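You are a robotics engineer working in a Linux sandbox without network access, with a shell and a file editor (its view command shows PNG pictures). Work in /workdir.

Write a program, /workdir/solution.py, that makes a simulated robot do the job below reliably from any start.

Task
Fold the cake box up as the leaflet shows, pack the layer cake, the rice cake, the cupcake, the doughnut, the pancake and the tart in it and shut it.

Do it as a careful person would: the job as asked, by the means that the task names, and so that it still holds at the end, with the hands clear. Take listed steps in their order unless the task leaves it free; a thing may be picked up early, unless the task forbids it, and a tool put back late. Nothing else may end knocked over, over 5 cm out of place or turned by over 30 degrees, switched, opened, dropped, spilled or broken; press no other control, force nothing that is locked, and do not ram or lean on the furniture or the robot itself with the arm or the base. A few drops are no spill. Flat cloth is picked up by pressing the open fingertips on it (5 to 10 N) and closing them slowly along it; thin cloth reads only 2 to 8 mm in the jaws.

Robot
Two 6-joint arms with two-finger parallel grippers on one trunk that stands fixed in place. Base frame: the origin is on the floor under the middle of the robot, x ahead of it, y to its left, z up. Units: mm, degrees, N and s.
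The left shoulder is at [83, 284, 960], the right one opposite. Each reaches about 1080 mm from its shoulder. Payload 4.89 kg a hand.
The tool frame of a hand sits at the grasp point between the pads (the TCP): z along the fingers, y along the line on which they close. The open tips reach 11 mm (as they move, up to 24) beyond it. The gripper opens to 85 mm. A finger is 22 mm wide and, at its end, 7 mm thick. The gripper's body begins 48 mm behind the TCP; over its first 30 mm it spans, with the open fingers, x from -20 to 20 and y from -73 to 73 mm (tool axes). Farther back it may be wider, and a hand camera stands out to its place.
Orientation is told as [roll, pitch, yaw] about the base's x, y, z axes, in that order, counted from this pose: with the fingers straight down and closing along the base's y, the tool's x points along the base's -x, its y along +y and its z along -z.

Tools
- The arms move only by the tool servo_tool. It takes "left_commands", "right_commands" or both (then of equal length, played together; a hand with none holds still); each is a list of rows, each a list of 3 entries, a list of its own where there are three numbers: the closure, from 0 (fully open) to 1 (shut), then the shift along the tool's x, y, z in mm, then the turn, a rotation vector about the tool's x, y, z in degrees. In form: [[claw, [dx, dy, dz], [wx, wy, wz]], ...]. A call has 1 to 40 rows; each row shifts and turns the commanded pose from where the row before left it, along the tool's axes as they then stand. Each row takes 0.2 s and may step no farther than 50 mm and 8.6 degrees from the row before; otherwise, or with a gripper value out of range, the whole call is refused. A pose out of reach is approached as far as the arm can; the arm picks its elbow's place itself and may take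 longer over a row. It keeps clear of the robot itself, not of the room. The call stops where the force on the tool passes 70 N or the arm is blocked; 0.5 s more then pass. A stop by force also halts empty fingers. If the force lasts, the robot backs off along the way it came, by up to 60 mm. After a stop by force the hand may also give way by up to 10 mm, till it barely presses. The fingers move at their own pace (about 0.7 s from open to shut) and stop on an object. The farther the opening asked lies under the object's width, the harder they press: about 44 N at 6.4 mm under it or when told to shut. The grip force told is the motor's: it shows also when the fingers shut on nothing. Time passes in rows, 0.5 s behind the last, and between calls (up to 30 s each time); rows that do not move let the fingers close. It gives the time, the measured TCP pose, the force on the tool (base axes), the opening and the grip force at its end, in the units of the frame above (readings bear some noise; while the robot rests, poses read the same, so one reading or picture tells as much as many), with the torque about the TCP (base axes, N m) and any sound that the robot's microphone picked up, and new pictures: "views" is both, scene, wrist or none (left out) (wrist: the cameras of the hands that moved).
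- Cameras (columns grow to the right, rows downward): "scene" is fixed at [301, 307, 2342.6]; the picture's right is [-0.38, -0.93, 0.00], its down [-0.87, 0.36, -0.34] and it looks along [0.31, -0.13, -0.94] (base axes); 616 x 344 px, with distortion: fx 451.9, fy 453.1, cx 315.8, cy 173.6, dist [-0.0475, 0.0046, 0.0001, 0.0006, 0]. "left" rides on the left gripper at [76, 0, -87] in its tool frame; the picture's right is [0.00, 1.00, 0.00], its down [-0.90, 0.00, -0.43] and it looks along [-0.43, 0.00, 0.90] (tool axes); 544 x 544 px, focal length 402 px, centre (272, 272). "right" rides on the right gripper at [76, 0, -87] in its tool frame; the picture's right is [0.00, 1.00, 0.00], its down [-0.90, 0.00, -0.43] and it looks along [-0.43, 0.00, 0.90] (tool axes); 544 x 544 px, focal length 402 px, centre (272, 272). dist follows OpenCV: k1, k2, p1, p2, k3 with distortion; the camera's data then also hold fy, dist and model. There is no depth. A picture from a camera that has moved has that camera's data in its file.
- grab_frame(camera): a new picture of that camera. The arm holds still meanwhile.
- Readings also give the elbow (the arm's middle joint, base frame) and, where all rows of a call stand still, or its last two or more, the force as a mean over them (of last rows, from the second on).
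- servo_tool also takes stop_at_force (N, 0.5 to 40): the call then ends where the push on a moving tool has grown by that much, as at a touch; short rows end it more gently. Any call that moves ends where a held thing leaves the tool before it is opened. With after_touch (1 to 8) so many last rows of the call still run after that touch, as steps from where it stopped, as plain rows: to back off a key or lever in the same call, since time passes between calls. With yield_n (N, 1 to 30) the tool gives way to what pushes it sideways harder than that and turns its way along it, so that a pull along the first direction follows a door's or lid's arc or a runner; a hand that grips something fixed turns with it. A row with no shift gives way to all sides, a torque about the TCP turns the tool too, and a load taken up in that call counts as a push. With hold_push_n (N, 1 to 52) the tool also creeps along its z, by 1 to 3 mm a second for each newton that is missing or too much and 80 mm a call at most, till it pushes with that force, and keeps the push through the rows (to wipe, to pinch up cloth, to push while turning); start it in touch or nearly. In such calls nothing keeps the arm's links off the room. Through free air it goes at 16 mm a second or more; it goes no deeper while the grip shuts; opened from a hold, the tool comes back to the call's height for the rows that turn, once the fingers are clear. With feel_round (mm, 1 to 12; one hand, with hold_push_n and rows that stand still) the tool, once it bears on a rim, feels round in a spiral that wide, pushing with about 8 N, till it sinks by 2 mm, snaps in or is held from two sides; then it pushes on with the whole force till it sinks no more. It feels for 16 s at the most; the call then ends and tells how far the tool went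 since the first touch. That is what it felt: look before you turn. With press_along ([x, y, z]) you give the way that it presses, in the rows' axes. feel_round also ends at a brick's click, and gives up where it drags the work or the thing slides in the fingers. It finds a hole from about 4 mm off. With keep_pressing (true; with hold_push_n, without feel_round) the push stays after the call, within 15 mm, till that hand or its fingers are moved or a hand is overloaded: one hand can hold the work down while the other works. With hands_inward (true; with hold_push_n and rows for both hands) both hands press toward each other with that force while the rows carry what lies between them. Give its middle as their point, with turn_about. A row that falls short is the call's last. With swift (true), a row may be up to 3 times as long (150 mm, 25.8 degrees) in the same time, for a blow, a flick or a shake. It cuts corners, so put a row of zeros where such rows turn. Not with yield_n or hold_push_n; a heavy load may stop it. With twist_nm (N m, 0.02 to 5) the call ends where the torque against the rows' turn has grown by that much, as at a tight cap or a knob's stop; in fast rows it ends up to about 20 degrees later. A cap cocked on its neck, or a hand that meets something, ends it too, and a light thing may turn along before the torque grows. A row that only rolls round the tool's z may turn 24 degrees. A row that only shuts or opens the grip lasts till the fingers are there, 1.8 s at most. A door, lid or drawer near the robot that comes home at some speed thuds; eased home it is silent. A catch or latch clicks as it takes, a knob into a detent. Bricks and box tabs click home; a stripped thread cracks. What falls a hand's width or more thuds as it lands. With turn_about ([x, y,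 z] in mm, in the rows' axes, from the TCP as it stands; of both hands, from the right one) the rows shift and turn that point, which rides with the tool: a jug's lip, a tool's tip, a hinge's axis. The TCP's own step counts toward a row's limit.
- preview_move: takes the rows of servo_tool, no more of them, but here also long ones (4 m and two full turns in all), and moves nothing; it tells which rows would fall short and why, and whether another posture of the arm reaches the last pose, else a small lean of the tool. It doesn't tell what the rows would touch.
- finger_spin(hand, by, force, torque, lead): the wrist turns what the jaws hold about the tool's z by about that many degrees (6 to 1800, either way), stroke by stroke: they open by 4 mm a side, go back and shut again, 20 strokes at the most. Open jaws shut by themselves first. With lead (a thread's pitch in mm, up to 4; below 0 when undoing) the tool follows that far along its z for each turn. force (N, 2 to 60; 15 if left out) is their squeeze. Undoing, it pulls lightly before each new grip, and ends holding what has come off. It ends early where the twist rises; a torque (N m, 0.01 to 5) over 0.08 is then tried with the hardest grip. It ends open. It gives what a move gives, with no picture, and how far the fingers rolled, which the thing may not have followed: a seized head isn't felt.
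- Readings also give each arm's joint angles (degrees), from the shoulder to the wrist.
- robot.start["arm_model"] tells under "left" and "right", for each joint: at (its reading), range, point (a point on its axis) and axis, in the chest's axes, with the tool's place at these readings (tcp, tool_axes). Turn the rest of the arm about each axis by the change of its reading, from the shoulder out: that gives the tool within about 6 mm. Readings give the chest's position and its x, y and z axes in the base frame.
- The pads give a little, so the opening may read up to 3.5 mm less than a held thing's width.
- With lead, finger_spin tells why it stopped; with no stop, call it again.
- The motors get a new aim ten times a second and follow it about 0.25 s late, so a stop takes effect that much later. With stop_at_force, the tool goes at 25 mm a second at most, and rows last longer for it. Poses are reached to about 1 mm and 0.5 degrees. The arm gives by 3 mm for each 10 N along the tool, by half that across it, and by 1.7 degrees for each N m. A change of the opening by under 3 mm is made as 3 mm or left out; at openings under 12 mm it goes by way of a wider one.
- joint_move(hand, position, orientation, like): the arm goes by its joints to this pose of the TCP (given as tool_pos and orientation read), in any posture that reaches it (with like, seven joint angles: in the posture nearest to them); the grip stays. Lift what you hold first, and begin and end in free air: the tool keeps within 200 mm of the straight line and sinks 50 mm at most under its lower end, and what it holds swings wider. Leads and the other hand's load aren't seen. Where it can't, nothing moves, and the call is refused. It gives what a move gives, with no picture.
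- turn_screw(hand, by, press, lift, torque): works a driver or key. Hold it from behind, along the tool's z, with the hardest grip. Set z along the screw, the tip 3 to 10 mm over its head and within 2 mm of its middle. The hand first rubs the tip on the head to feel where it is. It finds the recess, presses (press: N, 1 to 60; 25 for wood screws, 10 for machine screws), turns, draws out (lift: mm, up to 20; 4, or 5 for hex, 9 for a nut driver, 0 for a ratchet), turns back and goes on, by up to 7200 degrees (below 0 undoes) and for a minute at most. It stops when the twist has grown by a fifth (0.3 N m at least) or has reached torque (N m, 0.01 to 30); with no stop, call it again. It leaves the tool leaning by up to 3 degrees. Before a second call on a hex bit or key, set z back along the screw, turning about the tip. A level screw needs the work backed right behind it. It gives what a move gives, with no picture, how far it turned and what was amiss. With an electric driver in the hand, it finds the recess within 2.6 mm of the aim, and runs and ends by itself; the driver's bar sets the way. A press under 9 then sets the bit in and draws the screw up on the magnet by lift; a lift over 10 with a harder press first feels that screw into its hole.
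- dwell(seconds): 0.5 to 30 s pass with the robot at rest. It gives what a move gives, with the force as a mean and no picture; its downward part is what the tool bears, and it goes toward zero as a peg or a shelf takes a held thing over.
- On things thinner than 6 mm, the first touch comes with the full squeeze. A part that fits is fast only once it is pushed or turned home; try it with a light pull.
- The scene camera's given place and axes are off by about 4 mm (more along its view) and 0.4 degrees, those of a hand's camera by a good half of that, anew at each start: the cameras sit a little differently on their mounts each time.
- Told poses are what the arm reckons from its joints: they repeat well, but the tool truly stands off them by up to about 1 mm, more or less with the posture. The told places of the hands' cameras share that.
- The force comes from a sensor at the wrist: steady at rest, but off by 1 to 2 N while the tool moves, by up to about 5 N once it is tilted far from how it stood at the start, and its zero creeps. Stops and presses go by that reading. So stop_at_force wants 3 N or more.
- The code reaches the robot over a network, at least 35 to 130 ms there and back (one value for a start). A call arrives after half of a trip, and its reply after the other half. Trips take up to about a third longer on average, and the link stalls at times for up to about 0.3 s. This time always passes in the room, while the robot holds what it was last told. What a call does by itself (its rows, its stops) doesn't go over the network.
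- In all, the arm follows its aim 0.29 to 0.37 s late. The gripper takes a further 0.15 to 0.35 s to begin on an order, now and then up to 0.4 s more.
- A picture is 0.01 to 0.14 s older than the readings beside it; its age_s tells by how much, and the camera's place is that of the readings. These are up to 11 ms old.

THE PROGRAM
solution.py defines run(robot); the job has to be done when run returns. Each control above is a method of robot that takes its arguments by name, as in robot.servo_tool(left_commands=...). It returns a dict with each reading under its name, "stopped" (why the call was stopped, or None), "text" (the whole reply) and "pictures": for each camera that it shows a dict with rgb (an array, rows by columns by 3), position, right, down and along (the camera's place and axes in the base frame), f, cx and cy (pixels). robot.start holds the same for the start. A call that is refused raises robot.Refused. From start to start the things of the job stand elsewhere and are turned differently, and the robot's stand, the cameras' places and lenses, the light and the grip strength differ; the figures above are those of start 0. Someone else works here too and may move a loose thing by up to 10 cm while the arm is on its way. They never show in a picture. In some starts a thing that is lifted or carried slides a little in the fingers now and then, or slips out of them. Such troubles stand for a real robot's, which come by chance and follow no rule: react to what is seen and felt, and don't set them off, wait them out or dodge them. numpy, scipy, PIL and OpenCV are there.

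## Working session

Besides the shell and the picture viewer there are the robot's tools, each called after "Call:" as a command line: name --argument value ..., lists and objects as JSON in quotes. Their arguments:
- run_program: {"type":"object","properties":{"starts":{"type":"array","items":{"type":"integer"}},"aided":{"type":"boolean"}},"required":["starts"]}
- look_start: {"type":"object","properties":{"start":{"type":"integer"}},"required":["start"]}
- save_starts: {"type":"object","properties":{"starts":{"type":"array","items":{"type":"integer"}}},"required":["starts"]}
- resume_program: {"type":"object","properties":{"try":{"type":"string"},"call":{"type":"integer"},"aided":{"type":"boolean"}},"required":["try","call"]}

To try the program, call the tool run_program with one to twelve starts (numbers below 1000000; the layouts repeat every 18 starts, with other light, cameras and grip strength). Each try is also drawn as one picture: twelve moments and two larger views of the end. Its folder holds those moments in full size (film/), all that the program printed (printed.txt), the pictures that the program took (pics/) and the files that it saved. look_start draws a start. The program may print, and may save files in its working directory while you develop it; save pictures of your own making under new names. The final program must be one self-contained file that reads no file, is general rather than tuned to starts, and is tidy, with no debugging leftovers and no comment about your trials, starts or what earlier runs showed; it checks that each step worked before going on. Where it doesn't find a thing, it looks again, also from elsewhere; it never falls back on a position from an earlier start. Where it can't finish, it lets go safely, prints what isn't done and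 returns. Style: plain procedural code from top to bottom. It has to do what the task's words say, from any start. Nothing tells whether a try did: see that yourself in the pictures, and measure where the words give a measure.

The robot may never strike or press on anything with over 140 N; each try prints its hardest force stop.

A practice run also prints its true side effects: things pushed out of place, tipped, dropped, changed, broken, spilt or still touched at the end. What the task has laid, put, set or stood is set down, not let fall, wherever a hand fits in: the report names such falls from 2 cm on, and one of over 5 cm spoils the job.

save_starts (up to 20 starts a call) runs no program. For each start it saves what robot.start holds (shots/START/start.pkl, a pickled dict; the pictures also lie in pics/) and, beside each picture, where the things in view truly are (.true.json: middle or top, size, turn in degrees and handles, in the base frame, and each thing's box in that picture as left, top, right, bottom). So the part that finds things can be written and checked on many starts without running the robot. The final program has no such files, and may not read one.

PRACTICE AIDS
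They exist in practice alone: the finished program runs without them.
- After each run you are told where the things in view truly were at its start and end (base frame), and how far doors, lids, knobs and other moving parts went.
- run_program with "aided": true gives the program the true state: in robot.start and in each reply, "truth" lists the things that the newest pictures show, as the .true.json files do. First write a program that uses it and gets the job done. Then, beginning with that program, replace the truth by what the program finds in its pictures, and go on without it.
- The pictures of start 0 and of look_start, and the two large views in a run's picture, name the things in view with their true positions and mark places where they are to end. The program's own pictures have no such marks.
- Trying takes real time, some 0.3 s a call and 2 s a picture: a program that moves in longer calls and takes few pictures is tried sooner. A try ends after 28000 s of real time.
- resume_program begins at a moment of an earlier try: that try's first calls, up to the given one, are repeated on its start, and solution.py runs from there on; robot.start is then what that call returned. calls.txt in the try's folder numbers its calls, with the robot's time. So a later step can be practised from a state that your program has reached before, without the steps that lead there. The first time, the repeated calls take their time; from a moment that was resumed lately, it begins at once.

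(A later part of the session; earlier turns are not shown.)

Call:
run_program --starts '[11,14,15,16,17,0,1,9]' --aided true

```text
start 11: the program ran to its end; ended at 811 s after 377 calls; force stops 0; side effects: none; picture: runs/056_start11/film.png
truly, at the start (base frame, mm): cake box middle [819.0, -74.0, 741.0], turned 5.0 degrees; layer cake middle [748.0, 389.0, 765.0], turned -114.0 degrees; cake box inside top [819.0, -72.0, 743.0], turned 5.0 degrees; rice cake middle [804.0, -566.0, 765.0], turned 22.0 degrees; cupcake middle [819.0, 342.0, 767.0], turned -126.0 degrees; doughnut middle [786.0, -483.0, 760.0], turned 10.0 degrees; pancake middle [889.0, 294.0, 761.0], turned -111.0 degrees; tart middle [768.0, -400.0, 761.0], turned 25.0 degrees; cake box left lid wing middle [692.0, 126.0, 741.0], turned to 0.0 degrees (shut 90.0, open 0.0); cake box lid flap middle [794.0, 227.0, 741.0], turned to 0.0 degrees (shut 90.0, open 0.0); cake box lid middle [802.0, 132.0, 741.0], turned to 0.0 degrees (shut 90.0, open 0.0); cake box left back ear middle [690.0, 21.0, 741.0], turned to 0.0 degrees (shut 90.0, open 0.0); cake box left front ear middle [708.0, -191.0, 741.0], turned to -0.0 degrees (shut 90.0, open 0.0); leaf board middle [819.0, 342.0, 745.0], turned -121.0 degrees; cake box inner wall middle [832.0, -233.0, 741.0], turned to 0.0 degrees (shut 90.0, open 0.0); cake box wall top middle [830.0, -207.0, 741.0], turned to -0.0 degrees (shut 90.0, open 0.0)
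truly, at the end (base frame, mm): cake box middle [709.0, -68.0, 741.0], turned 1.0 degrees; layer cake middle [656.0, -33.0, 758.0], turned -178.0 degrees; cake box inside top [709.0, -66.0, 743.0], turned 1.0 degrees; rice cake middle [654.0, -101.0, 758.0], turned 2.0 degrees; cupcake middle [704.0, -29.0, 760.0], turned -118.0 degrees; doughnut middle [708.0, -93.0, 753.0], turned 16.0 degrees; pancake middle [756.0, -29.0, 754.0], turned -178.0 degrees; tart middle [761.0, -92.0, 754.0], turned 24.0 degrees; cake box lid middle [708.0, -61.0, 786.0], turned to 94.6 degrees (shut 90.0, open 0.0); cake box back wall middle [707.0, 14.0, 766.0], turned to 87.9 degrees (shut 90.0, open 0.0); cake box wall top middle [710.0, -147.0, 789.0], turned to 94.0 degrees (shut 90.0, open 0.0); cake box left back ear middle [637.0, 7.0, 765.0], turned to 92.7 degrees (shut 90.0, open 0.0); cake box right back ear middle [777.0, 10.0, 766.0], turned to 92.6 degrees (shut 90.0, open 0.0); cake box left lid wing middle [620.0, -65.0, 768.0], turned to 99.9 degrees (shut 90.0, open 0.0); cake box right lid wing middle [797.0, -62.0, 768.0], turned to 99.5 degrees (shut 90.0, open 0.0); cake box left side middle [612.0, -70.0, 766.0], turned to 90.0 degrees (shut 90.0, open 0.0)
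truly, parts that move: cake box left lid wing turns from 90 (shut) to 0 (open) degrees: 0 at the start, -0.1 to 170.3 on the way, 99.9 at the end; cake box lid flap turns from 90 (shut) to 0 (open) degrees: 0 at the start, 0 to 103.6 on the way, 85.1 at the end; cake box lid turns from 90 (shut) to 0 (open) degrees: 0 at the start, -1.3 to 94.6 on the way, 94.6 at the end; cake box left back ear turns from 90 (shut) to 0 (open) degrees: 0 at the start, -40.3 to 162.5 on the way, 92.7 at the end; cake box left front ear turns from 90 (shut) to 0 (open) degrees: -0 at the start, -40.4 to 158.5 on the way, 89.6 at the end; cake box inner wall turns from 90 (shut) to 0 (open) degrees: 0 at the start, 0 to 110.3 on the way, 85.1 at the end; cake box wall top turns from 90 (shut) to 0 (open) degrees: -0 at the start, -0 to 97.9 on the way, 94 at the end; cake box left side turns from 90 (shut) to 0 (open) degrees: 0 at the start, -0.5 to 149.5 on the way, 90 at the end
The box is folded, packed and shut.

start 14: the program ran to its end; ended at 859 s after 405 calls; force stops 0; side effects: none; picture: runs/056_start14/film.png
truly, at the start (base frame, mm): cake box middle [818.0, 131.0, 741.0], turned 170.0 degrees; layer cake middle [751.0, 419.0, 765.0], turned -31.0 degrees; cake box inside top [818.0, 129.0, 743.0], turned 170.0 degrees; rice cake middle [829.0, -448.0, 765.0], turned -17.0 degrees; cupcake middle [807.0, 483.0, 767.0], turned -43.0 degrees; doughnut middle [867.0, -372.0, 760.0], turned -29.0 degrees; pancake middle [862.0, 548.0, 761.0], turned -28.0 degrees; tart middle [905.0, -295.0, 761.0], turned -14.0 degrees; cake box right front ear middle [718.0, 257.0, 741.0], turned to -0.0 degrees (shut 90.0, open 0.0); cake box inner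 wall middle [845.0, 288.0, 741.0], turned to 0.0 degrees (shut 90.0, open 0.0); leaf board middle [807.0, 483.0, 745.0], turned -38.0 degrees; cake box wall top middle [841.0, 262.0, 741.0], turned to -0.0 degrees (shut 90.0, open 0.0); cake box front wall middle [836.0, 235.0, 741.0], turned to -0.0 degrees (shut 90.0, open 0.0); cake box right side middle [699.0, 151.0, 741.0], turned to 0.0 degrees (shut 90.0, open 0.0); cake box right back ear middle [682.0, 47.0, 741.0], turned to 0.0 degrees (shut 90.0, open 0.0); cake box left front ear middle [955.0, 216.0, 741.0], turned to -0.0 degrees (shut 90.0, open 0.0)
truly, at the end (base frame, mm): cake box middle [707.0, 79.0, 741.0], turned 180.0 degrees; cake box inside top [707.0, 77.0, 743.0], turned 180.0 degrees; cake box lid middle [707.0, 72.0, 786.0], turned to 94.8 degrees (shut 90.0, open 0.0); cake box back wall middle [707.0, -4.0, 766.0], turned to 87.7 degrees (shut 90.0, open 0.0); cake box wall top middle [707.0, 157.0, 789.0], turned to 93.8 degrees (shut 90.0, open 0.0); cake box right back ear middle [637.0, 1.0, 765.0], turned to 91.1 degrees (shut 90.0, open 0.0); cake box right lid wing middle [618.0, 74.0, 768.0], turned to 99.2 degrees (shut 90.0, open 0.0); cake box left lid wing middle [796.0, 74.0, 768.0], turned to 99.6 degrees (shut 90.0, open 0.0); cake box right side middle [610.0, 79.0, 766.0], turned to 90.1 degrees (shut 90.0, open 0.0); cake box left side middle [803.0, 79.0, 766.0], turned to 89.9 degrees (shut 90.0, open 0.0); cake box lid flap middle [707.0, 149.0, 763.0], turned to 84.9 degrees (shut 90.0, open 0.0); cake box inner wall middle [707.0, 153.0, 765.0], turned to 85.3 degrees (shut 90.0, open 0.0); cake box front wall middle [707.0, 161.0, 766.0], turned to 89.4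 degrees (shut 90.0, open 0.0); cake box right front ear middle [640.0, 157.0, 765.0], turned to 89.6 degrees (shut 90.0, open 0.0); leaf board middle [867.0, -372.0, 745.0], turned -24.0 degrees; box leaflet middle [1110.0, 56.0, 873.0], turned -94.0 degrees
truly, parts that move: cake box right front ear turns from 90 (shut) to 0 (open) degrees: -0 at the start, -36.7 to 156.3 on the way, 89.6 at the end; cake box inner wall turns from 90 (shut) to 0 (open) degrees: 0 at the start, 0 to 109.4 on the way, 85.3 at the end; cake box wall top turns from 90 (shut) to 0 (open) degrees: -0 at the start, -0 to 98 on the way, 93.8 at the end; cake box front wall turns from 90 (shut) to 0 (open) degrees: -0 at the start, -0 to 90.5 on the way, 89.4 at the end; cake box right side turns from 90 (shut) to 0 (open) degrees: 0 at the start, 0 to 148.6 on the way, 90.1 at the end; cake box right back ear turns from 90 (shut) to 0 (open) degrees: 0 at the start, -36.6 to 159.3 on the way, 91.1 at the end; cake box left front ear turns from 90 (shut) to 0 (open) degrees: -0 at the start, -27.9 to 156.8 on the way, 89.6 at the end; cake box right lid wing turns from 90 (shut) to 0 (open) degrees: 0 at the start, 0 to 169.1 on the way, 99.2 at the end
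The box is folded, packed and shut.

start 15: the program ran to its end; ended at 831 s after 390 calls; force stops 0; side effects: none; picture: runs/056_start15/film.png
truly, at the start (base frame, mm): cake box middle [772.0, 45.0, 741.0], turned -161.0 degrees; layer cake middle [873.0, 461.0, 765.0], turned 106.0 degrees; cake box inside top [773.0, 44.0, 743.0], turned -161.0 degrees; rice cake middle [837.0, -469.0, 765.0], turned 47.0 degrees; cupcake middle [788.0, 451.0, 767.0], turned 94.0 degrees; doughnut middle [785.0, -401.0, 760.0], turned 35.0 degrees; pancake middle [703.0, 442.0, 761.0], turned 109.0 degrees; tart middle [733.0, -334.0, 761.0], turned 50.0 degrees; cake box inner wall middle [720.0, 197.0, 741.0], turned to 0.0 degrees (shut 90.0, open 0.0); cake box wall top middle [729.0, 171.0, 741.0], turned to -0.0 degrees (shut 90.0, open 0.0); leaf board middle [785.0, -401.0, 745.0], turned 40.0 degrees; cake box front wall middle [738.0, 145.0, 741.0], turned to -0.0 degrees (shut 90.0, open 0.0); cake box right front ear middle [623.0, 108.0, 741.0], turned to -0.0 degrees (shut 90.0, open 0.0); cake box right lid wing middle [736.0, -189.0, 741.0], turned to 0.0 degrees (shut 90.0, open 0.0); cake box left front ear middle [851.0, 186.0, 741.0], turned to -0.0 degrees (shut 90.0, open 0.0); cake box lid flap middle [870.0, -241.0, 741.0], turned to 0.0 degrees (shut 90.0, open 0.0)
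truly, at the end (base frame, mm): cake box middle [708.0, 75.0, 741.0], turned -179.0 degrees; cake box inside top [708.0, 73.0, 743.0], turned -179.0 degrees; cake box lid middle [708.0, 68.0, 787.0], turned to 94.4 degrees (shut 90.0, open 0.0); cake box back wall middle [709.0, -7.0, 766.0], turned to 87.5 degrees (shut 90.0, open 0.0); cake box wall top middle [707.0, 154.0, 789.0], turned to 91.6 degrees (shut 90.0, open 0.0); cake box right back ear middle [639.0, -4.0, 766.0], turned to 89.5 degrees (shut 90.0, open 0.0); cake box right lid wing middle [619.0, 70.0, 769.0], turned to 98.3 degrees (shut 90.0, open 0.0); cake box left lid wing middle [798.0, 71.0, 769.0], turned to 98.2 degrees (shut 90.0, open 0.0); cake box right side middle [611.0, 74.0, 766.0], turned to 89.6 degrees (shut 90.0, open 0.0); cake box left side middle [805.0, 76.0, 766.0], turned to 89.6 degrees (shut 90.0, open 0.0); cake box lid flap middle [708.0, 145.0, 765.0], turned to 85.3 degrees (shut 90.0, open 0.0); cake box inner wall middle [707.0, 150.0, 766.0], turned to 87.6 degrees (shut 90.0, open 0.0); cake box front wall middle [707.0, 157.0, 766.0], turned to 89.4 degrees (shut 90.0, open 0.0); cake box right front ear middle [640.0, 153.0, 766.0], turned to 89.6 degrees (shut 90.0, open 0.0); leaf board middle [769.0, -414.0, 745.0], turned 49.0 degrees
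truly, parts that move: cake box inner wall turns from 90 (shut) to 0 (open) degrees: 0 at the start, 0 to 107.7 on the way, 87.6 at the end; cake box wall top turns from 90 (shut) to 0 (open) degrees: -0 at the start, -0 to 97.7 on the way, 91.6 at the end; cake box front wall turns from 90 (shut) to 0 (open) degrees: -0 at the start, -0 to 90.4 on the way, 89.4 at the end; cake box right front ear turns from 90 (shut) to 0 (open) degrees: -0 at the start, -29.5 to 157.1 on the way, 89.6 at the end; cake box right lid wing turns from 90 (shut) to 0 (open) degrees: 0 at the start, -1.1 to 167.8 on the way, 98.3 at the end; cake box left front ear turns from 90 (shut) to 0 (open) degrees: -0 at the start, -27.9 to 156.1 on the way, 89.6 at the end; cake box lid flap turns from 90 (shut) to 0 (open) degrees: 0 at the start, 0 to 103.6 on the way, 85.3 at the end; cake box right back ear turns from 90 (shut) to 0 (open) degrees: 0 at the start, -29.5 to 162.4 on the way, 89.5 at the end
The box is folded, packed and shut.

start 16: the program ran to its end; ended at 865 s after 399 calls; force stops 0; side effects: none; picture: runs/056_start16/film.png
truly, at the start (base frame, mm): cake box middle [822.0, -41.0, 741.0], turned 7.0 degrees; layer cake middle [873.0, 411.0, 765.0], turned -8.0 degrees; cake box inside top [822.0, -39.0, 743.0], turned 7.0 degrees; rice cake middle [876.0, -476.0, 765.0], turned -12.0 degrees; cupcake middle [899.0, 492.0, 767.0], turned -20.0 degrees; doughnut middle [907.0, -397.0, 760.0], turned -24.0 degrees; pancake middle [925.0, 573.0, 761.0], turned -5.0 degrees; tart middle [938.0, -318.0, 761.0], turned -9.0 degrees; cake box left front ear middle [716.0, -163.0, 741.0], turned to -0.0 degrees (shut 90.0, open 0.0); cake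 box lid flap middle [783.0, 259.0, 741.0], turned to 0.0 degrees (shut 90.0, open 0.0); cake box inner wall middle [843.0, -200.0, 741.0], turned to 0.0 degrees (shut 90.0, open 0.0); cake box wall top middle [839.0, -173.0, 741.0], turned to -0.0 degrees (shut 90.0, open 0.0); cake box front wall middle [836.0, -146.0, 741.0], turned to -0.0 degrees (shut 90.0, open 0.0); cake box left lid wing middle [686.0, 153.0, 741.0], turned to 0.0 degrees (shut 90.0, open 0.0); cake box left side middle [702.0, -56.0, 741.0], turned to 0.0 degrees (shut 90.0, open 0.0); cake box lid middle [796.0, 164.0, 741.0], turned to 0.0 degrees (shut 90.0, open 0.0)
truly, at the end (base frame, mm): cake box middle [706.0, -64.0, 741.0], turned 0.0 degrees; layer cake middle [652.0, -28.0, 758.0], turned 0.0 degrees; cake box inside top [706.0, -62.0, 743.0], turned 0.0 degrees; rice cake middle [654.0, -94.0, 758.0], turned 0.0 degrees; cupcake middle [701.0, -23.0, 760.0], turned -24.0 degrees; doughnut middle [707.0, -87.0, 753.0], turned -27.0 degrees; pancake middle [754.0, -26.0, 754.0], turned 0.0 degrees; tart middle [759.0, -89.0, 754.0], turned -15.0 degrees; cake box lid middle [706.0, -57.0, 788.0], turned to 93.7 degrees (shut 90.0, open 0.0); cake box back wall middle [706.0, 19.0, 766.0], turned to 87.7 degrees (shut 90.0, open 0.0); cake box wall top middle [707.0, -142.0, 789.0], turned to 93.7 degrees (shut 90.0, open 0.0); cake box left back ear middle [637.0, 13.0, 766.0], turned to 91.9 degrees (shut 90.0, open 0.0); cake box left lid wing middle [617.0, -60.0, 769.0], turned to 99.4 degrees (shut 90.0, open 0.0); cake box right back ear middle [776.0, 14.0, 766.0], turned to 91.8 degrees (shut 90.0, open 0.0); cake box right lid wing middle [795.0, -59.0, 769.0], turned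 to 100.2 degrees (shut 90.0, open 0.0); cake box left side middle [610.0, -64.0, 766.0], turned to 89.8 degrees (shut 90.0, open 0.0)
truly, parts that move: cake box left front ear turns from 90 (shut) to 0 (open) degrees: -0 at the start, -31.7 to 157.6 on the way, 89.6 at the end; cake box lid flap turns from 90 (shut) to 0 (open) degrees: 0 at the start, 0 to 104.6 on the way, 86 at the end; cake box inner wall turns from 90 (shut) to 0 (open) degrees: 0 at the start, 0 to 107.3 on the way, 85.5 at the end; cake box wall top turns from 90 (shut) to 0 (open) degrees: -0 at the start, -0 to 97.4 on the way, 93.7 at the end; cake box front wall turns from 90 (shut) to 0 (open) degrees: -0 at the start, -0 to 90.3 on the way, 89.4 at the end; cake box left lid wing turns from 90 (shut) to 0 (open) degrees: 0 at the start, -0.6 to 169.3 on the way, 99.4 at the end; cake box left side turns from 90 (shut) to 0 (open) degrees: 0 at the start, 0 to 147.5 on the way, 89.8 at the end; cake box lid turns from 90 (shut) to 0 (open) degrees: 0 at the start, -1.4 to 93.7 on the way, 93.7 at the end
The box is folded, packed and shut.

start 17: the program ran to its end; ended at 851 s after 391 calls; force stops 0; side effects: none; picture: runs/056_start17/film.png
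truly, at the start (base frame, mm): cake box middle [831.0, 92.0, 741.0], turned 176.0 degrees; layer cake middle [880.0, 560.0, 765.0], turned 138.0 degrees; cake box inside top [831.0, 90.0, 743.0], turned 176.0 degrees; rice cake middle [865.0, -367.0, 765.0], turned -167.0 degrees; cupcake middle [813.0, 508.0, 767.0], turned 126.0 degrees; doughnut middle [869.0, -452.0, 760.0], turned -179.0 degrees; pancake middle [746.0, 455.0, 761.0], turned 141.0 degrees; tart middle [874.0, -537.0, 761.0], turned -164.0 degrees; cake box right front ear middle [719.0, 208.0, 741.0], turned to -0.0 degrees (shut 90.0, open 0.0); cake box lid flap middle [808.0, -209.0, 741.0], turned to 0.0 degrees (shut 90.0, open 0.0); cake box right lid wing middle [705.0, -108.0, 741.0], turned to 0.0 degrees (shut 90.0, open 0.0); cake box right side middle [711.0, 101.0, 741.0], turned to 0.0 degrees (shut 90.0, open 0.0); cake box inner wall middle [843.0, 251.0, 741.0], turned to 0.0 degrees (shut 90.0, open 0.0); cake box wall top middle [841.0, 225.0, 741.0], turned to -0.0 degrees (shut 90.0, open 0.0); cake box front wall middle [839.0, 197.0, 741.0], turned to -0.0 degrees (shut 90.0, open 0.0); cake box lid middle [815.0, -114.0, 741.0], turned to 0.0 degrees (shut 90.0, open 0.0)
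truly, at the end (base frame, mm): cake box inside top [707.0, 78.0, 743.0], turned 179.0 degrees; cake box lid middle [707.0, 72.0, 787.0], turned to 94.3 degrees (shut 90.0, open 0.0); cake box back wall middle [706.0, -3.0, 766.0], turned to 87.5 degrees (shut 90.0, open 0.0); cake box wall top middle [708.0, 158.0, 789.0], turned to 93.0 degrees (shut 90.0, open 0.0); cake box right back ear middle [637.0, 2.0, 765.0], turned to 89.4 degrees (shut 90.0, open 0.0); cake box right lid wing middle [618.0, 76.0, 769.0], turned to 98.9 degrees (shut 90.0, open 0.0); cake box left lid wing middle [797.0, 73.0, 769.0], turned to 98.2 degrees (shut 90.0, open 0.0); cake box right side middle [611.0, 81.0, 766.0], turned to 89.9 degrees (shut 90.0, open 0.0); cake box left side middle [804.0, 78.0, 766.0], turned to 89.7 degrees (shut 90.0, open 0.0); cake box lid flap middle [708.0, 150.0, 765.0], turned to 85.4 degrees (shut 90.0, open 0.0); cake box inner wall middle [708.0, 154.0, 766.0], turned to 86.1 degrees (shut 90.0, open 0.0); cake box front wall middle [709.0, 161.0, 766.0], turned to 89.4 degrees (shut 90.0, open 0.0); cake box right front ear middle [641.0, 159.0, 766.0], turned to 89.6 degrees (shut 90.0, open 0.0); leaf board middle [869.0, -452.0, 745.0], turned -174.0 degrees; box leaflet middle [1116.0, -25.0, 873.0], turned -104.0 degrees
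truly, parts that move: cake box right front ear turns from 90 (shut) to 0 (open) degrees: -0 at the start, -36.4 to 161.6 on the way, 89.6 at the end; cake box lid flap turns from 90 (shut) to 0 (open) degrees: 0 at the start, 0 to 103.7 on the way, 85.4 at the end; cake box right lid wing turns from 90 (shut) to 0 (open) degrees: 0 at the start, -0.3 to 168.9 on the way, 98.9 at the end; cake box right side turns from 90 (shut) to 0 (open) degrees: 0 at the start, 0 to 148.6 on the way, 89.9 at the end; cake box inner wall turns from 90 (shut) to 0 (open) degrees: 0 at the start, 0 to 109.1 on the way, 86.1 at the end; cake box wall top turns from 90 (shut) to 0 (open) degrees: -0 at the start, -0 to 97.9 on the way, 93 at the end; cake box front wall turns from 90 (shut) to 0 (open) degrees: -0 at the start, -0 to 90.6 on the way, 89.4 at the end; cake box lid turns from 90 (shut) to 0 (open) degrees: 0 at the start, -1.2 to 94.3 on the way, 94.3 at the end
The box is folded, packed and shut.

start 0: the program ran to its end; ended at 832 s after 383 calls; force stops 0; side effects: kuih layer broken; picture: runs/056_start0/film.png
truly, at the start (base frame, mm): cake box middle [842.0, 8.0, 741.0], turned 17.0 degrees; layer cake middle [879.0, 631.0, 765.0], turned 155.0 degrees; cake box inside top [841.0, 10.0, 743.0], turned 17.0 degrees; rice cake middle [758.0, -331.0, 765.0], turned -52.0 degrees; cupcake middle [831.0, 561.0, 767.0], turned 143.0 degrees; doughnut middle [833.0, -290.0, 760.0], turned -64.0 degrees; pancake middle [782.0, 491.0, 761.0], turned 158.0 degrees; tart middle [908.0, -250.0, 761.0], turned -49.0 degrees; cake box lid flap middle [751.0, 297.0, 741.0], turned to 0.0 degrees (shut 90.0, open 0.0); cake box left lid wing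 middle [674.0, 175.0, 741.0], turned to 0.0 degrees (shut 90.0, open 0.0); cake box lid middle [780.0, 205.0, 741.0], turned to 0.0 degrees (shut 90.0, open 0.0); leaf board middle [831.0, 561.0, 745.0], turned 148.0 degrees; cake box right lid wing middle [885.0, 241.0, 741.0], turned to 0.0 degrees (shut 90.0, open 0.0); cake box left back ear middle [695.0, 72.0, 741.0], turned to 0.0 degrees (shut 90.0, open 0.0); cake box back wall middle [810.0, 109.0, 741.0], turned to -0.0 degrees (shut 90.0, open 0.0)
truly, at the end (base frame, mm): cake box middle [709.0, -54.0, 741.0], turned 2.0 degrees; layer cake middle [657.0, -22.0, 758.0], turned -179.0 degrees; cake box inside top [708.0, -53.0, 743.0], turned 2.0 degrees; rice cake middle [657.0, -87.0, 758.0], turned 2.0 degrees; cupcake middle [704.0, -16.0, 760.0], turned 135.0 degrees; doughnut middle [711.0, -79.0, 753.0], turned -71.0 degrees; pancake middle [757.0, -17.0, 754.0], turned -178.0 degrees; tart middle [763.0, -79.0, 754.0], turned -58.0 degrees; cake box lid middle [708.0, -47.0, 787.0], turned to 94.3 degrees (shut 90.0, open 0.0); cake box back wall middle [706.0, 28.0, 766.0], turned to 87.6 degrees (shut 90.0, open 0.0); cake box wall top middle [711.0, -133.0, 789.0], turned to 94.7 degrees (shut 90.0, open 0.0); cake box left back ear middle [637.0, 22.0, 765.0], turned to 90.5 degrees (shut 90.0, open 0.0); cake box right back ear middle [776.0, 25.0, 766.0], turned to 90.6 degrees (shut 90.0, open 0.0); cake box left lid wing middle [620.0, -52.0, 769.0], turned to 99.5 degrees (shut 90.0, open 0.0); cake box right lid wing middle [798.0, -48.0, 769.0], turned to 98.9 degrees (shut 90.0, open 0.0); cake box left side middle [612.0, -57.0, 766.0], turned to 90.0 degrees (shut 90.0, open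 0.0)
truly, parts that move: cake box lid flap turns from 90 (shut) to 0 (open) degrees: 0 at the start, 0 to 103.7 on the way, 85.4 at the end; cake box left lid wing turns from 90 (shut) to 0 (open) degrees: 0 at the start, -0.4 to 169.6 on the way, 99.5 at the end; cake box lid turns from 90 (shut) to 0 (open) degrees: 0 at the start, -1.3 to 94.3 on the way, 94.3 at the end; cake box right lid wing turns from 90 (shut) to 0 (open) degrees: 0 at the start, 0 to 168.5 on the way, 98.9 at the end; cake box left back ear turns from 90 (shut) to 0 (open) degrees: 0 at the start, -35 to 160.5 on the way, 90.5 at the end; cake box back wall turns from 90 (shut) to 0 (open) degrees: -0 at the start, -0 to 90.7 on the way, 87.6 at the end; cake box left front ear turns from 90 (shut) to 0 (open) degrees: -0 at the start, -35 to 155.7 on the way, 89.6 at the end; cake box left side turns from 90 (shut) to 0 (open) degrees: 0 at the start, -0.2 to 148.2 on the way, 90 at the end
The box is folded, packed and shut.

start 1: the program ran to its end; ended at 832 s after 383 calls; force stops 0; side effects: none; picture: runs/056_start1/film.png
truly, at the start (base frame, mm): cake box middle [784.0, 136.0, 741.0], turned 169.0 degrees; layer cake middle [862.0, 413.0, 765.0], turned 65.0 degrees; cake box inside top [783.0, 134.0, 743.0], turned 169.0 degrees; rice cake middle [798.0, -318.0, 765.0], turned -73.0 degrees; cupcake middle [792.0, 461.0, 767.0], turned 53.0 degrees; doughnut middle [882.0, -307.0, 760.0], turned -85.0 degrees; pancake middle [722.0, 510.0, 761.0], turned 68.0 degrees; tart middle [967.0, -296.0, 761.0], turned -70.0 degrees; cake box right front ear middle [685.0, 264.0, 741.0], turned to -0.0 degrees (shut 90.0, open 0.0); cake box right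 side middle [665.0, 158.0, 741.0], turned to 0.0 degrees (shut 90.0, open 0.0); cake box inner wall middle [813.0, 293.0, 741.0], turned to 0.0 degrees (shut 90.0, open 0.0); cake box wall top middle [808.0, 267.0, 741.0], turned to -0.0 degrees (shut 90.0, open 0.0); cake box front wall middle [803.0, 240.0, 741.0], turned to -0.0 degrees (shut 90.0, open 0.0); leaf board middle [792.0, 461.0, 745.0], turned 58.0 degrees; cake box right back ear middle [646.0, 55.0, 741.0], turned to 0.0 degrees (shut 90.0, open 0.0); cake box lid flap middle [729.0, -161.0, 741.0], turned to 0.0 degrees (shut 90.0, open 0.0)
truly, at the end (base frame, mm): cake box inside top [707.0, 73.0, 743.0], turned 179.0 degrees; cake box lid middle [707.0, 68.0, 787.0], turned to 94.0 degrees (shut 90.0, open 0.0); cake box back wall middle [706.0, -8.0, 766.0], turned to 87.5 degrees (shut 90.0, open 0.0); cake box wall top middle [708.0, 153.0, 789.0], turned to 92.7 degrees (shut 90.0, open 0.0); cake box right back ear middle [637.0, -3.0, 765.0], turned to 89.4 degrees (shut 90.0, open 0.0); cake box left lid wing middle [796.0, 70.0, 769.0], turned to 98.5 degrees (shut 90.0, open 0.0); cake box right side middle [611.0, 76.0, 766.0], turned to 90.2 degrees (shut 90.0, open 0.0); cake box left side middle [804.0, 74.0, 766.0], turned to 89.8 degrees (shut 90.0, open 0.0); cake box lid flap middle [708.0, 145.0, 766.0], turned to 85.7 degrees (shut 90.0, open 0.0); cake box inner wall middle [708.0, 149.0, 766.0], turned to 86.4 degrees (shut 90.0, open 0.0); cake box front wall middle [708.0, 157.0, 766.0], turned to 89.4 degrees (shut 90.0, open 0.0); cake box right front ear middle [641.0, 154.0, 765.0], turned to 89.6 degrees (shut 90.0, open 0.0); leaf board middle [882.0, -307.0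, 745.0], turned -80.0 degrees; box leaflet middle [1116.0, 8.0, 873.0], turned -102.0 degrees
truly, parts that move: cake box right front ear turns from 90 (shut) to 0 (open) degrees: -0 at the start, -35.2 to 156.9 on the way, 89.6 at the end; cake box right side turns from 90 (shut) to 0 (open) degrees: 0 at the start, -0.2 to 148.3 on the way, 90.2 at the end; cake box inner wall turns from 90 (shut) to 0 (open) degrees: 0 at the start, 0 to 109.7 on the way, 86.4 at the end; cake box wall top turns from 90 (shut) to 0 (open) degrees: -0 at the start, -0 to 97.7 on the way, 92.7 at the end; cake box front wall turns from 90 (shut) to 0 (open) degrees: -0 at the start, -0 to 90.5 on the way, 89.4 at the end; cake box right back ear turns from 90 (shut) to 0 (open) degrees: 0 at the start, -35.2 to 159.8 on the way, 89.4 at the end; cake box lid flap turns from 90 (shut) to 0 (open) degrees: 0 at the start, 0 to 105 on the way, 85.7 at the end; cake box right lid wing turns from 90 (shut) to 0 (open) degrees: 0 at the start, 0 to 169.4 on the way, 99.1 at the end
The box is folded, packed and shut.

start 9: the program ran to its end; ended at 872 s after 408 calls; force stops 0; side effects: none; picture: runs/056_start9/film.png
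truly, at the start (base frame, mm): cake box middle [801.0, 7.0, 741.0], turned 158.0 degrees; layer cake middle [928.0, 481.0, 765.0], turned 126.0 degrees; cake box inside top [800.0, 5.0, 743.0], turned 158.0 degrees; rice cake middle [860.0, -359.0, 765.0], turned 149.0 degrees; cupcake middle [851.0, 443.0, 767.0], turned 114.0 degrees; doughnut middle [804.0, -424.0, 760.0], turned 137.0 degrees; pancake middle [775.0, 405.0, 761.0], turned 129.0 degrees; tart middle [748.0, -488.0, 761.0], turned 152.0 degrees; cake box right lid wing middle [620.0, -146.0, 741.0], turned to 0.0 degrees (shut 90.0, open 0.0); cake box right back ear middle [650.0, -46.0, 741.0], turned to 0.0 degrees (shut 90.0, open 0.0); cake box lid flap middle [689.0, -274.0, 741.0], turned to 0.0 degrees (shut 90.0, open 0.0); cake box lid middle [724.0, -185.0, 741.0], turned to 0.0 degrees (shut 90.0, open 0.0); cake box back wall middle [761.0, -91.0, 741.0], turned to -0.0 degrees (shut 90.0, open 0.0); cake box right side middle [689.0, 52.0, 741.0], turned to 0.0 degrees (shut 90.0, open 0.0); cake box left lid wing middle [826.0, -228.0, 741.0], turned to 0.0 degrees (shut 90.0, open 0.0)
truly, at the end (base frame, mm): cake box middle [707.0, 55.0, 741.0], turned -180.0 degrees; cake box inside top [707.0, 53.0, 743.0], turned -180.0 degrees; cake box lid middle [707.0, 48.0, 787.0], turned to 94.3 degrees (shut 90.0, open 0.0); cake box back wall middle [707.0, -28.0, 766.0], turned to 87.8 degrees (shut 90.0, open 0.0); cake box wall top middle [706.0, 133.0, 789.0], turned to 93.5 degrees (shut 90.0, open 0.0); cake box right back ear middle [637.0, -22.0, 766.0], turned to 92.4 degrees (shut 90.0, open 0.0); cake box right lid wing middle [618.0, 50.0, 768.0], turned to 99.8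 degrees (shut 90.0, open 0.0); cake box left lid wing middle [796.0, 51.0, 768.0], turned to 99.1 degrees (shut 90.0, open 0.0); cake box right side middle [610.0, 55.0, 766.0], turned to 89.8 degrees (shut 90.0, open 0.0); cake box left side middle [803.0, 55.0, 766.0], turned to 89.6 degrees (shut 90.0, open 0.0); cake box lid flap middle [706.0, 125.0, 764.0], turned to 85.5 degrees (shut 90.0, open 0.0); cake box inner wall middle [706.0, 130.0, 765.0], turned to 85.6 degrees (shut 90.0, open 0.0); cake box front wall middle [706.0, 137.0, 766.0], turned to 89.4 degrees (shut 90.0, open 0.0); cake box right front ear middle [639.0, 133.0, 766.0], turned to 89.6 degrees (shut 90.0, open 0.0); leaf board middle [804.0, -424.0, 745.0], turned 142.0 degrees; box leaflet middle [1079.0, -51.0, 873.0], turned -92.0 degrees
truly, parts that move: cake box right lid wing turns from 90 (shut) to 0 (open) degrees: 0 at the start, -0.2 to 169.9 on the way, 99.8 at the end; cake box right back ear turns from 90 (shut) to 0 (open) degrees: 0 at the start, -40.8 to 160.5 on the way, 92.4 at the end; cake box lid flap turns from 90 (shut) to 0 (open) degrees: 0 at the start, 0 to 103.5 on the way, 85.5 at the end; cake box lid turns from 90 (shut) to 0 (open) degrees: 0 at the start, -1.2 to 94.3 on the way, 94.3 at the end; cake box back wall turns from 90 (shut) to 0 (open) degrees: -0 at the start, -0 to 90.7 on the way, 87.8 at the end; cake box right side turns from 90 (shut) to 0 (open) degrees: 0 at the start, -0.1 to 149.6 on the way, 89.8 at the end; cake box left lid wing turns from 90 (shut) to 0 (open) degrees: 0 at the start, 0 to 169 on the way, 99.1 at the end; cake box right front ear turns from 90 (shut) to 0 (open) degrees: -0 at the start, -40.9 to 159.1 on the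 way, 89.6 at the end
The box is folded, packed and shut.
```

```bash
cd /workdir; mkdir -p good056; cp dev/p[0-9]_*.py good056/; grep -n -E "seen layer|layer cake|holding|left the|set_down" runs/056_start0/trace.txt | head -20; grep -n "pick\|carry\|set_down" runs/056_start0/log.txt | head -16 | cut -c1-200 | sed 's/  */ /g'; grep -c . runs/056_start0/calls.txt; for d in runs/056*; do echo $d $(grep -c "^pick" $d/trace.txt) $(grep -c "left the tool" $d/calls.txt); done
```

```text
39:  seen layer [877.1 633.  156. ] err[-1.9  2. ] yaw1 0.96
40:  seen layer [877.1 632.  156. ] err[-1.9  1. ] yaw1 0.94
41:holding #217 False sq0.1 gap32.8
42:holding #232 False sq0.2 gap31.0
43:holding #236 True sq1.0 gap29.9
44:holding #237 True sq1.0 gap29.9
45:pick #237 layer cake L (array([-53.,  35.,  15.]), np.float64(21.8)) gap29.9 sq1.0
46:holding #238 True sq1.0 gap29.9
47:holding #239 True sq1.3 gap29.9
48:set_down #240 True [-52.8  34.6  17.9]
50:  seen layer [655.7 -17.6   3. ] err[-0.3  1.4] yaw1 0.93
51:pack_cake #247 layer cake true(array([ 0.3, -1.4, 18. ]), 0, -178.0)
54:holding #256 True sq1.0 gap32.4
55:holding #257 True sq1.3 gap32.4
57:holding #258 True sq0.8 gap32.4
58:holding #259 True sq1.2 gap32.4
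59:set_down #260 True [-52.1 -31.6  15.1]
65:holding #281 True sq0.7 gap40.3
66:holding #283 True sq0.9 gap40.3
68:holding #284 True sq0.8 gap40.3
169:210 509.4 pick/touch [708. -51. 2.] F[ -15.5 -329.5 292. ][0.6 0.5 0. ] g85.0/0.0 L[190.3 677.9 9.8][-0.5 0.2 0.5] g50.0/0.3 fw=89 iw=84 lfe=90 rfe=90 wt=95
170:211 511.2 carry/pick [708. -51. 2.] F[ -15.4 -329.5 291.9][0.6 0.5 0. ] g85.0/0.1 L[190. 678.8 22. ][-0. -0.1 0.6] g37.1/0.2 fw=89 iw=84 lfe=90 rfe=90 wt=95
171:212 513.1 carry/pick [708. -51. 2.] F[ -15.5 -329.5 292. ][ 0.6 0.3 -0.6] g85.0/0.1 L[190. 678.8 21.8][ 0.2 -0.1 0.5] g32.8/0.2 fw=89 iw=84 lfe=90 rfe=90 wt=95
172:213 514.5 carry/pick [708. -51. 2.] F[ -15.5 -329.5 292. ][ 0.7 0.5 -0.4] g85.0/0.0 L[190. 678.8 21.9][-0. -0.2 0.6] g32.8/0.0 fw=89 iw=84 lfe=90 rfe=90 wt=95
173:214 516.5 pick/wait [708. -51. 2.] F[ -15.5 -329.5 292. ][ 0.6 0.3 -0.3] g85.0/0.0 L[190. 678.8 21.9][-0.2 -0.1 0.7] g32.8/0.1 fw=89 iw=84 lfe=90 rfe=90 wt=95
177:218 521.8 carry/pick [708. -51. 2.] F[ -15.5 -329.5 292. ][ 0.9 0.8 -0.3] g85.0/0.0 L[189.8 679. 21.3][ 0.6 -0.4 0.3] g36.7/0.0 fw=89 iw=84 lfe=90 rfe=90 wt=95
178:219 524.5 carry/pick [708. -51. 2.] F[ -15.4 -329.5 292. ][ 0.7 0.7 -0.7] g85.0/0.1 L[190. 678.6 21.9][ 0.4 -0.5 0. ] g31.0/0.3 fw=89 iw=84 lfe=90 rfe=90 wt=95
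179:220 526.6 pick/wait [708. -51. 2.] F[ -15.5 -329.5 291.9][ 0.8 0.6 -0.2] g85.0/0.1 L[190. 678.6 21.8][ 0.4 -0.7 0.3] g31.0/0.8 fw=89 iw=84 lfe=90 rfe=90 wt=95
192:233 541.6 carry/pick [708. -51. 2.] F[ -15.5 -329.5 292. ][ 0.5 0.4 -0.1] g85.0/0.0 L[189.9 678.9 21.3][-0.2 -0.6 0.1] g36.7/0.0 fw=89 iw=84 lfe=90 rfe=90 wt=95
193:234 544.4 carry/pick [708. -51. 2.] F[ -15.5 -329.5 292. ][ 0.5 0.5 -0.1] g85.0/0.1 L[190.2 678.9 21.8][ 0.4 -0.8 0.5] g29.9/0.9 fw=89 iw=84 lfe=90 rfe=90 wt=95
194:235 546.5 pick/wait [708. -51. 2.] F[ -15.5 -329.5 292. ][0.7 0.3 0.2] g85.0/0.1 L[190.2 678.9 21.8][ 0.2 -0.7 0.4] g29.9/0.5 fw=89 iw=84 lfe=90 rfe=90 wt=95
196:237 549.3 carry/pick [708. -51. 2.] F[ -15.4 -329.5 291.9][0.1 0.4 0.1] g85.0/0.0 L[190.1 678.9 77.6][-0.4 0.2 -0.6] g29.9/1.0 fw=89 iw=84 lfe=90 rfe=90 wt=95
197:238 554.4 carry/set_down [708. -51. 2.] F[ -15.5 -329.5 291.9][ 0.3 -0. -0.1] g85.0/0.1 L[-54.1 36.2 77.1][-0.3 0.6 -0.1] g29.9/1.0 bw=36 fw=89 iw=84 lbe=94 lfe=90 llw=100 ls=90 wt=95
198:239 557.1 set_down/touch [708. -51. 2.] F[ -15.5 -329.5 291.9][ 0.5 -0. -0.3] g85.0/0.0 L[-53.3 34.8 29.6][-0.6 -0.7 -0.3] g29.9/1.3 bw=36 fw=89 iw=84 lbe=94 lfe=90 ls=90 rbe=96 wt=95
199:240 559.8 set_down/touch [708. -51. 2.] F[ -15.4 -329.5 291.9][ 0.6 0.2 -0.1] g85.0/0.1 L[-52.8 34.6 17.9][-0.6 -0.5 0.2] g29.9/1.0 bw=36 fw=89 iw=84 lbe=94 lfe=90 ls=90 rbe=96 wt=95
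200:241 562.2 pack_cake/carry [708. -51. 2.] F[ -15.5 -329.5 292. ][ 0.2 -0.2 0. ] g85.0/0.1 L[-52.5 34.4 19.6][-0.5 -0.1 1.3] g38.2/0.1 bw=36 fw=89 iw=84 lbe=94 lfe=90 ls=90 rbe=96 wt=95
383
runs/056_start0 6 0
runs/056_start1 6 0
runs/056_start11 6 0
runs/056_start14 6 0
runs/056_start15 6 0
runs/056_start16 6 0
runs/056_start17 6 0
runs/056_start9 6 0
```

```bash
cd /workdir; cat dev/exp_grip3.py; sed -n 215,245p runs/056_start0/calls.txt | cut -c1-260
```

```text
def resumed(robot):
    state['robot'] = robot
    take_stock(robot.start)
    state['box'] = np.zeros(3)
    for y in (380, 520):
        survey(y, 660)
    out = open('grip.txt', 'w')
    rng = np.random.default_rng(int(abs(robot.start['left_tool_pos'][0]) * 10) + 1)
    def raw(hand, opening, shifts):
        c = float(1 - opening / 85.3)
        if isinstance(shifts, int): shifts = [[0, 0, 0]] * shifts
        r = note(robot.servo_tool(**{arm(hand) + '_commands': [[c, s, [0, 0, 0]] for s in shifts]}, views='none'))
        asked[hand] = opening
        row = re.search(r'stopped in row (\d+)', r['text'])
        return '%.1f/%.1f%s' % (gap[hand], squeeze[hand], 'STOP' + (row.group(1) if row else '') if r['stopped'] else '')
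    for name in CAKES:
        t = TR[name]; c = np.array(t['centre'], float); hand = 'L' if c[1] > 0 else 'F'
        across = CAKES[name][1]
        above = lambda z, opening=across + 16: at(np.array([0, 0, z]), axes, opening, frame)
        frame = np.array([c[0], c[1], (t['yaw'] + 90) % 180 - 90]); axes = leaning(hand, 0, 0, 0)
        if not in_reach(hand, above(85)): continue
        h = 10 + CAKES[name][3]
        fresh, dent = True, 0
        for squash in [*rng.permutation([1.1, 1.6, 2.1]), *rng.permutation([1.1, 1.6, 2.1]), *rng.permutation([1.1, 1.6, 2.1])]:
            if fresh:
                take_stock(robot.dwell(seconds=0.5))
                move({hand: [above(130)] * 2}); look(hand)
                t = TR[name]; c = np.array(t['centre'], float)
                if t['tilt'] > 20: break
                frame = np.array([c[0], c[1] + 1, (t['yaw'] + 91.5) % 180 - 90])
                move({hand: [above(60)]})
            take_stock(robot.dwell(seconds=0.5))
            move({hand: [above(h, across + 3)] * 4}, step=15)
            w = across - dent - squash
            line = [raw(hand, w, 8)]
            if 'STOP' in line[-1]: line.append(raw(hand, w, 5))
            sq = [squeeze[hand]]
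            wait(0.5); sq.append(squeeze[hand])
            line += ['|', raw(hand, w, [[0, 0, -6], [0, 0, -6], [30, 0, 0], [30, 0, 0], [-30, 0, 0], [-30, 0, 0], [0, 30, 0], [0, -30, 0], [0, 0, 0], [0, 0, 0]] if max(sq) > 0.25 else [[0, 0, -6]] * 2)]
            air = [squeeze[hand]]
            for i in range(3):
                wait(0.5); air.append(squeeze[hand])
            take_stock(state['last'])
            fresh = 'STOP' in line[-1] or np.mean(air) < 0.2
            print(name[:5], squash, across, dent, *line, 'end %.1f %.2f %.2f' % (gap[hand] - across + dent, np.mean(sq), np.mean(air)), file=out, flush=True)
            asked[hand] = w
            if 'STOP' in line[-1] and np.mean(air) < 0.2: move({hand: [here(hand, 40 * Z, w)]})
            else: move({hand: [above(h, w)] * 2}, step=6)
            raw(hand, across + 12, 2)
            if np.mean(sq) < 0.2 and squash > 1.2: dent += 1
        take_stock(robot.dwell(seconds=0.5))
        move({hand: [above(60, across + 14), above(170)]}, step=20)
215 517.6 s dwell
216 518.7 s dwell
217 519.8 s dwell
218 521.8 s servo_tool
219 524.5 s servo_tool
220 526.6 s dwell
221 527.7 s dwell
222 528.8 s dwell
223 529.9 s dwell
224 531.0 s dwell
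225 532.1 s dwell
226 533.1 s dwell
227 534.2 s dwell
228 535.3 s dwell
229 536.4 s dwell
230 537.5 s dwell
231 538.6 s dwell
232 539.7 s dwell
233 541.6 s servo_tool
234 544.4 s servo_tool
235 546.5 s dwell
236 547.5 s dwell
237 549.3 s servo_tool
238 554.4 s servo_tool
239 557.1 s servo_tool
240 559.8 s servo_tool
241 562.2 s servo_tool
242 563.7 s servo_tool
243 565.2 s servo_tool
244 565.3 s grab_frame
245 568.6 s servo_tool
```

```bash
cd /workdir; cat dev/exp_grip2.py | sed -n 8,60p; ls runs | grep -E "^05[23]"; cat runs/052*/grip.txt | head -40
```

```text
    out = open('grip.txt', 'w')
    rng = np.random.default_rng(int(abs(robot.start['left_tool_pos'][0]) * 10))
    def raw(hand, opening, n, dz=0.0):
        c = float(1 - opening / 85.3)
        t0 = state['last']['clock']
        r = note(robot.servo_tool(**{arm(hand) + '_commands': [[c, [0, 0, dz if i == 0 else 0], [0, 0, 0]] for i in range(n)]}, views='none'))
        asked[hand] = opening
        row = re.search(r'stopped in row (\d+)', r['text'])
        if r['stopped']: print('   ', r['stopped'], file=FULL)
        return '%.1f/%.1f(%.1fs%s)' % (gap[hand], squeeze[hand], r['clock'] - t0, ' STOP' + (row.group(1) if row else '') if r['stopped'] else '')
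    schemes = {'A': (2, 2.7, 0), 'As': (2, 2.7, -0.3), 'B': (0.5, 2.6, 0), 'C': (3.6, 2.7, 0), 'D': (None, 2.7, 0)}
    for name in CAKES:
        t = TR[name]; c = np.array(t['centre'], float); hand = 'L' if c[1] > 0 else 'F'
        across = CAKES[name][1]
        above = lambda z, opening=across + 16: at(np.array([0, 0, z]), axes, opening, frame)
        frame = np.array([c[0], c[1], (t['yaw'] + 90) % 180 - 90]); axes = leaning(hand, 0, 0, 0)
        if not in_reach(hand, above(85)): continue
        move({hand: [above(170)] * 2}); look(hand)
        t = TR[name]; c = np.array(t['centre'], float)
        frame = np.array([c[0], c[1] + 1, (t['yaw'] + 91.5) % 180 - 90])
        h = 10 + CAKES[name][3]
        move({hand: [above(60), above(h)]}, step=15)
        for key in [*rng.permutation(list(schemes)), *rng.permutation(list(schemes))]:
            pre, squash, dz = schemes[key]
            line = [raw(hand, across + 12, 1)]
            if pre is not None: line.append(raw(hand, across + pre, 4))
            line.append(raw(hand, across - squash, 7, dz))
            if 'STOP' in line[-1]: line.append(raw(hand, across - squash, 3))
            sq = [squeeze[hand]]
            for i in range(2):
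                wait(0.5); sq.append(squeeze[hand])
            print(name[:5], key, across, *line, 'end %.1f %.2f' % (gap[hand] - across, np.mean(sq)), file=out, flush=True)
            if np.mean(sq) < 0.25: break
        raw(hand, across + 14, 3)
        take_stock(robot.dwell(seconds=0.5))
        move({hand: [above(60, across + 14), above(170)]}, step=20)
052_start10
052_start12
052_start13
052_start3
052_start4
052_start7
053_start0
053_start1
053_start10
053_start12
053_start4
053_start7
layer D 34 46.5/0.2(1.2s) 31.6/0.9(2.6s) end -2.4 0.80
layer C 34 45.6/0.0(1.3s) 37.5/0.0(2.0s) 29.1/3.4(2.7s) end -4.9 3.23
layer As 34 45.9/0.0(1.3s) 36.1/0.1(2.0s) 31.6/0.7(2.6s) end -2.4 1.23
layer B 34 45.6/0.0(1.3s) 34.4/0.0(2.0s) 31.6/0.1(2.4s STOP7) 31.6/0.0(1.3s) end -2.4 0.03
rice  C 34 46.5/0.0(1.3s) 37.2/0.0(1.9s) 31.6/1.3(2.6s) end -2.4 1.27
rice  D 34 45.6/0.1(1.5s) 30.0/2.3(2.6s) end -4.0 2.37
rice  A 34 45.9/0.0(1.4s) 36.1/0.2(1.9s) 31.6/1.0(2.4s) end -2.4 1.30
rice  As 34 46.5/0.0(1.4s) 36.4/0.0(2.0s) 31.6/1.4(2.5s) end -2.4 1.30
rice  B 34 45.6/0.1(1.4s) 34.7/0.0(1.9s) 36.4/2.0(1.8s STOP7) 31.6/1.2(1.3s) end -2.4 1.17
rice  As 34 45.6/0.1(1.4s) 35.6/0.1(2.0s) 29.1/3.9(2.4s) end -4.9 3.57
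rice  D 34 45.9/0.0(1.3s) 31.1/1.5(3.0s) end -2.9 1.27
rice  B 34 46.5/0.0(1.6s) 34.4/0.0(1.8s) 31.6/1.2(2.2s) end -2.4 1.10
rice  A 34 45.6/0.1(1.3s) 35.6/0.0(2.0s) 30.5/1.6(2.8s) end -3.5 1.93
rice  C 34 45.9/0.0(1.4s) 37.2/0.0(2.0s) 31.6/1.1(2.3s) end -2.4 1.07
cupca D 42 53.5/0.0(1.7s) 41.2/3.7(2.3s STOP6) 39.5/0.4(2.1s) end -2.5 0.43
cupca C 42 54.3/0.0(1.7s) 45.1/0.1(2.0s) 39.5/0.1(2.4s) end -2.5 0.57
cupca As 42 54.3/0.0(1.3s) 44.5/0.1(2.2s) 39.5/0.2(2.4s) end -2.5 0.53
cupca A 42 53.5/0.0(1.3s) 43.7/0.2(2.0s) 39.5/0.2(2.4s) end -2.5 0.37
cupca B 42 53.5/0.0(1.4s) 42.8/0.0(2.1s) 40.0/0.1(2.2s) end -2.0 0.27
cupca B 42 53.5/0.1(1.4s) 42.8/0.1(2.0s) 40.0/0.5(2.2s) end -2.0 0.33
cupca D 42 54.0/0.1(1.4s) 39.2/0.8(2.7s) end -2.8 0.73
cupca A 42 54.0/0.0(1.2s) 44.0/0.0(2.0s) 39.5/0.9(2.5s) end -2.5 0.70
cupca C 42 54.3/0.0(1.4s) 45.1/0.0(1.9s) 39.5/0.6(2.6s) end -2.5 0.37
cupca As 42 54.3/0.0(1.4s) 44.5/0.1(1.9s) 39.5/0.0(2.6s) end -2.5 0.37
dough C 46.5 58.5/0.0(1.6s) 50.4/0.0(2.0s) 44.0/1.4(2.6s) end -2.5 0.90
dough D 46.5 58.8/0.1(1.3s) 44.0/0.5(2.6s) end -2.5 0.83
dough B 46.5 58.8/0.0(1.4s) 46.8/0.1(2.0s) 44.5/0.5(2.1s) end -2.0 0.57
dough As 46.5 58.0/0.0(1.4s) 47.9/0.0(1.8s) 42.8/1.0(2.7s) end -3.7 1.20
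dough A 46.5 58.8/0.1(1.4s) 48.7/0.1(2.0s) 44.5/1.6(2.5s) end -2.5 1.47
dough As 46.5 58.0/0.0(1.4s) 47.9/0.1(2.0s) 42.8/0.9(2.3s) end -3.7 1.30
dough D 46.5 58.8/0.0(1.6s) 44.5/2.1(2.6s) end -2.0 1.80
dough B 46.5 58.5/0.0(1.4s) 47.3/0.1(1.7s) 42.8/2.4(2.2s) end -3.7 1.53
dough C 46.5 58.5/0.1(1.4s) 49.6/0.0(1.9s) 44.0/1.6(2.6s) end -2.5 1.43
dough A 46.5 58.0/0.1(1.4s) 47.9/0.1(2.0s) 42.3/2.0(2.5s) end -4.2 1.97
panca A 30 41.7/0.1(1.7s) 31.6/0.1(1.8s) 37.2/0.5(1.8s STOP7) 26.3/3.1(1.4s) end -3.7 3.27
panca C 30 42.0/0.1(1.3s) 33.3/0.0(2.0s) 27.7/1.6(2.6s) end -2.3 1.37
panca D 30 41.7/0.0(1.5s) 37.2/0.0(1.9s STOP6) 27.7/1.9(2.0s) end -2.3 1.60
panca As 30 42.3/0.1(1.4s) 32.5/0.1(2.0s) 28.0/1.3(2.5s) end -2.0 1.40
panca B 30 41.7/0.1(1.6s) 30.8/0.2(1.8s) 28.0/0.0(1.8s STOP7) 28.0/0.1(1.4s) end -2.0 0.10
tart B 44 56.3/0.0(1.4s) 44.5/0.1(2.0s) 41.7/1.3(2.1s) end -2.3 1.07
```

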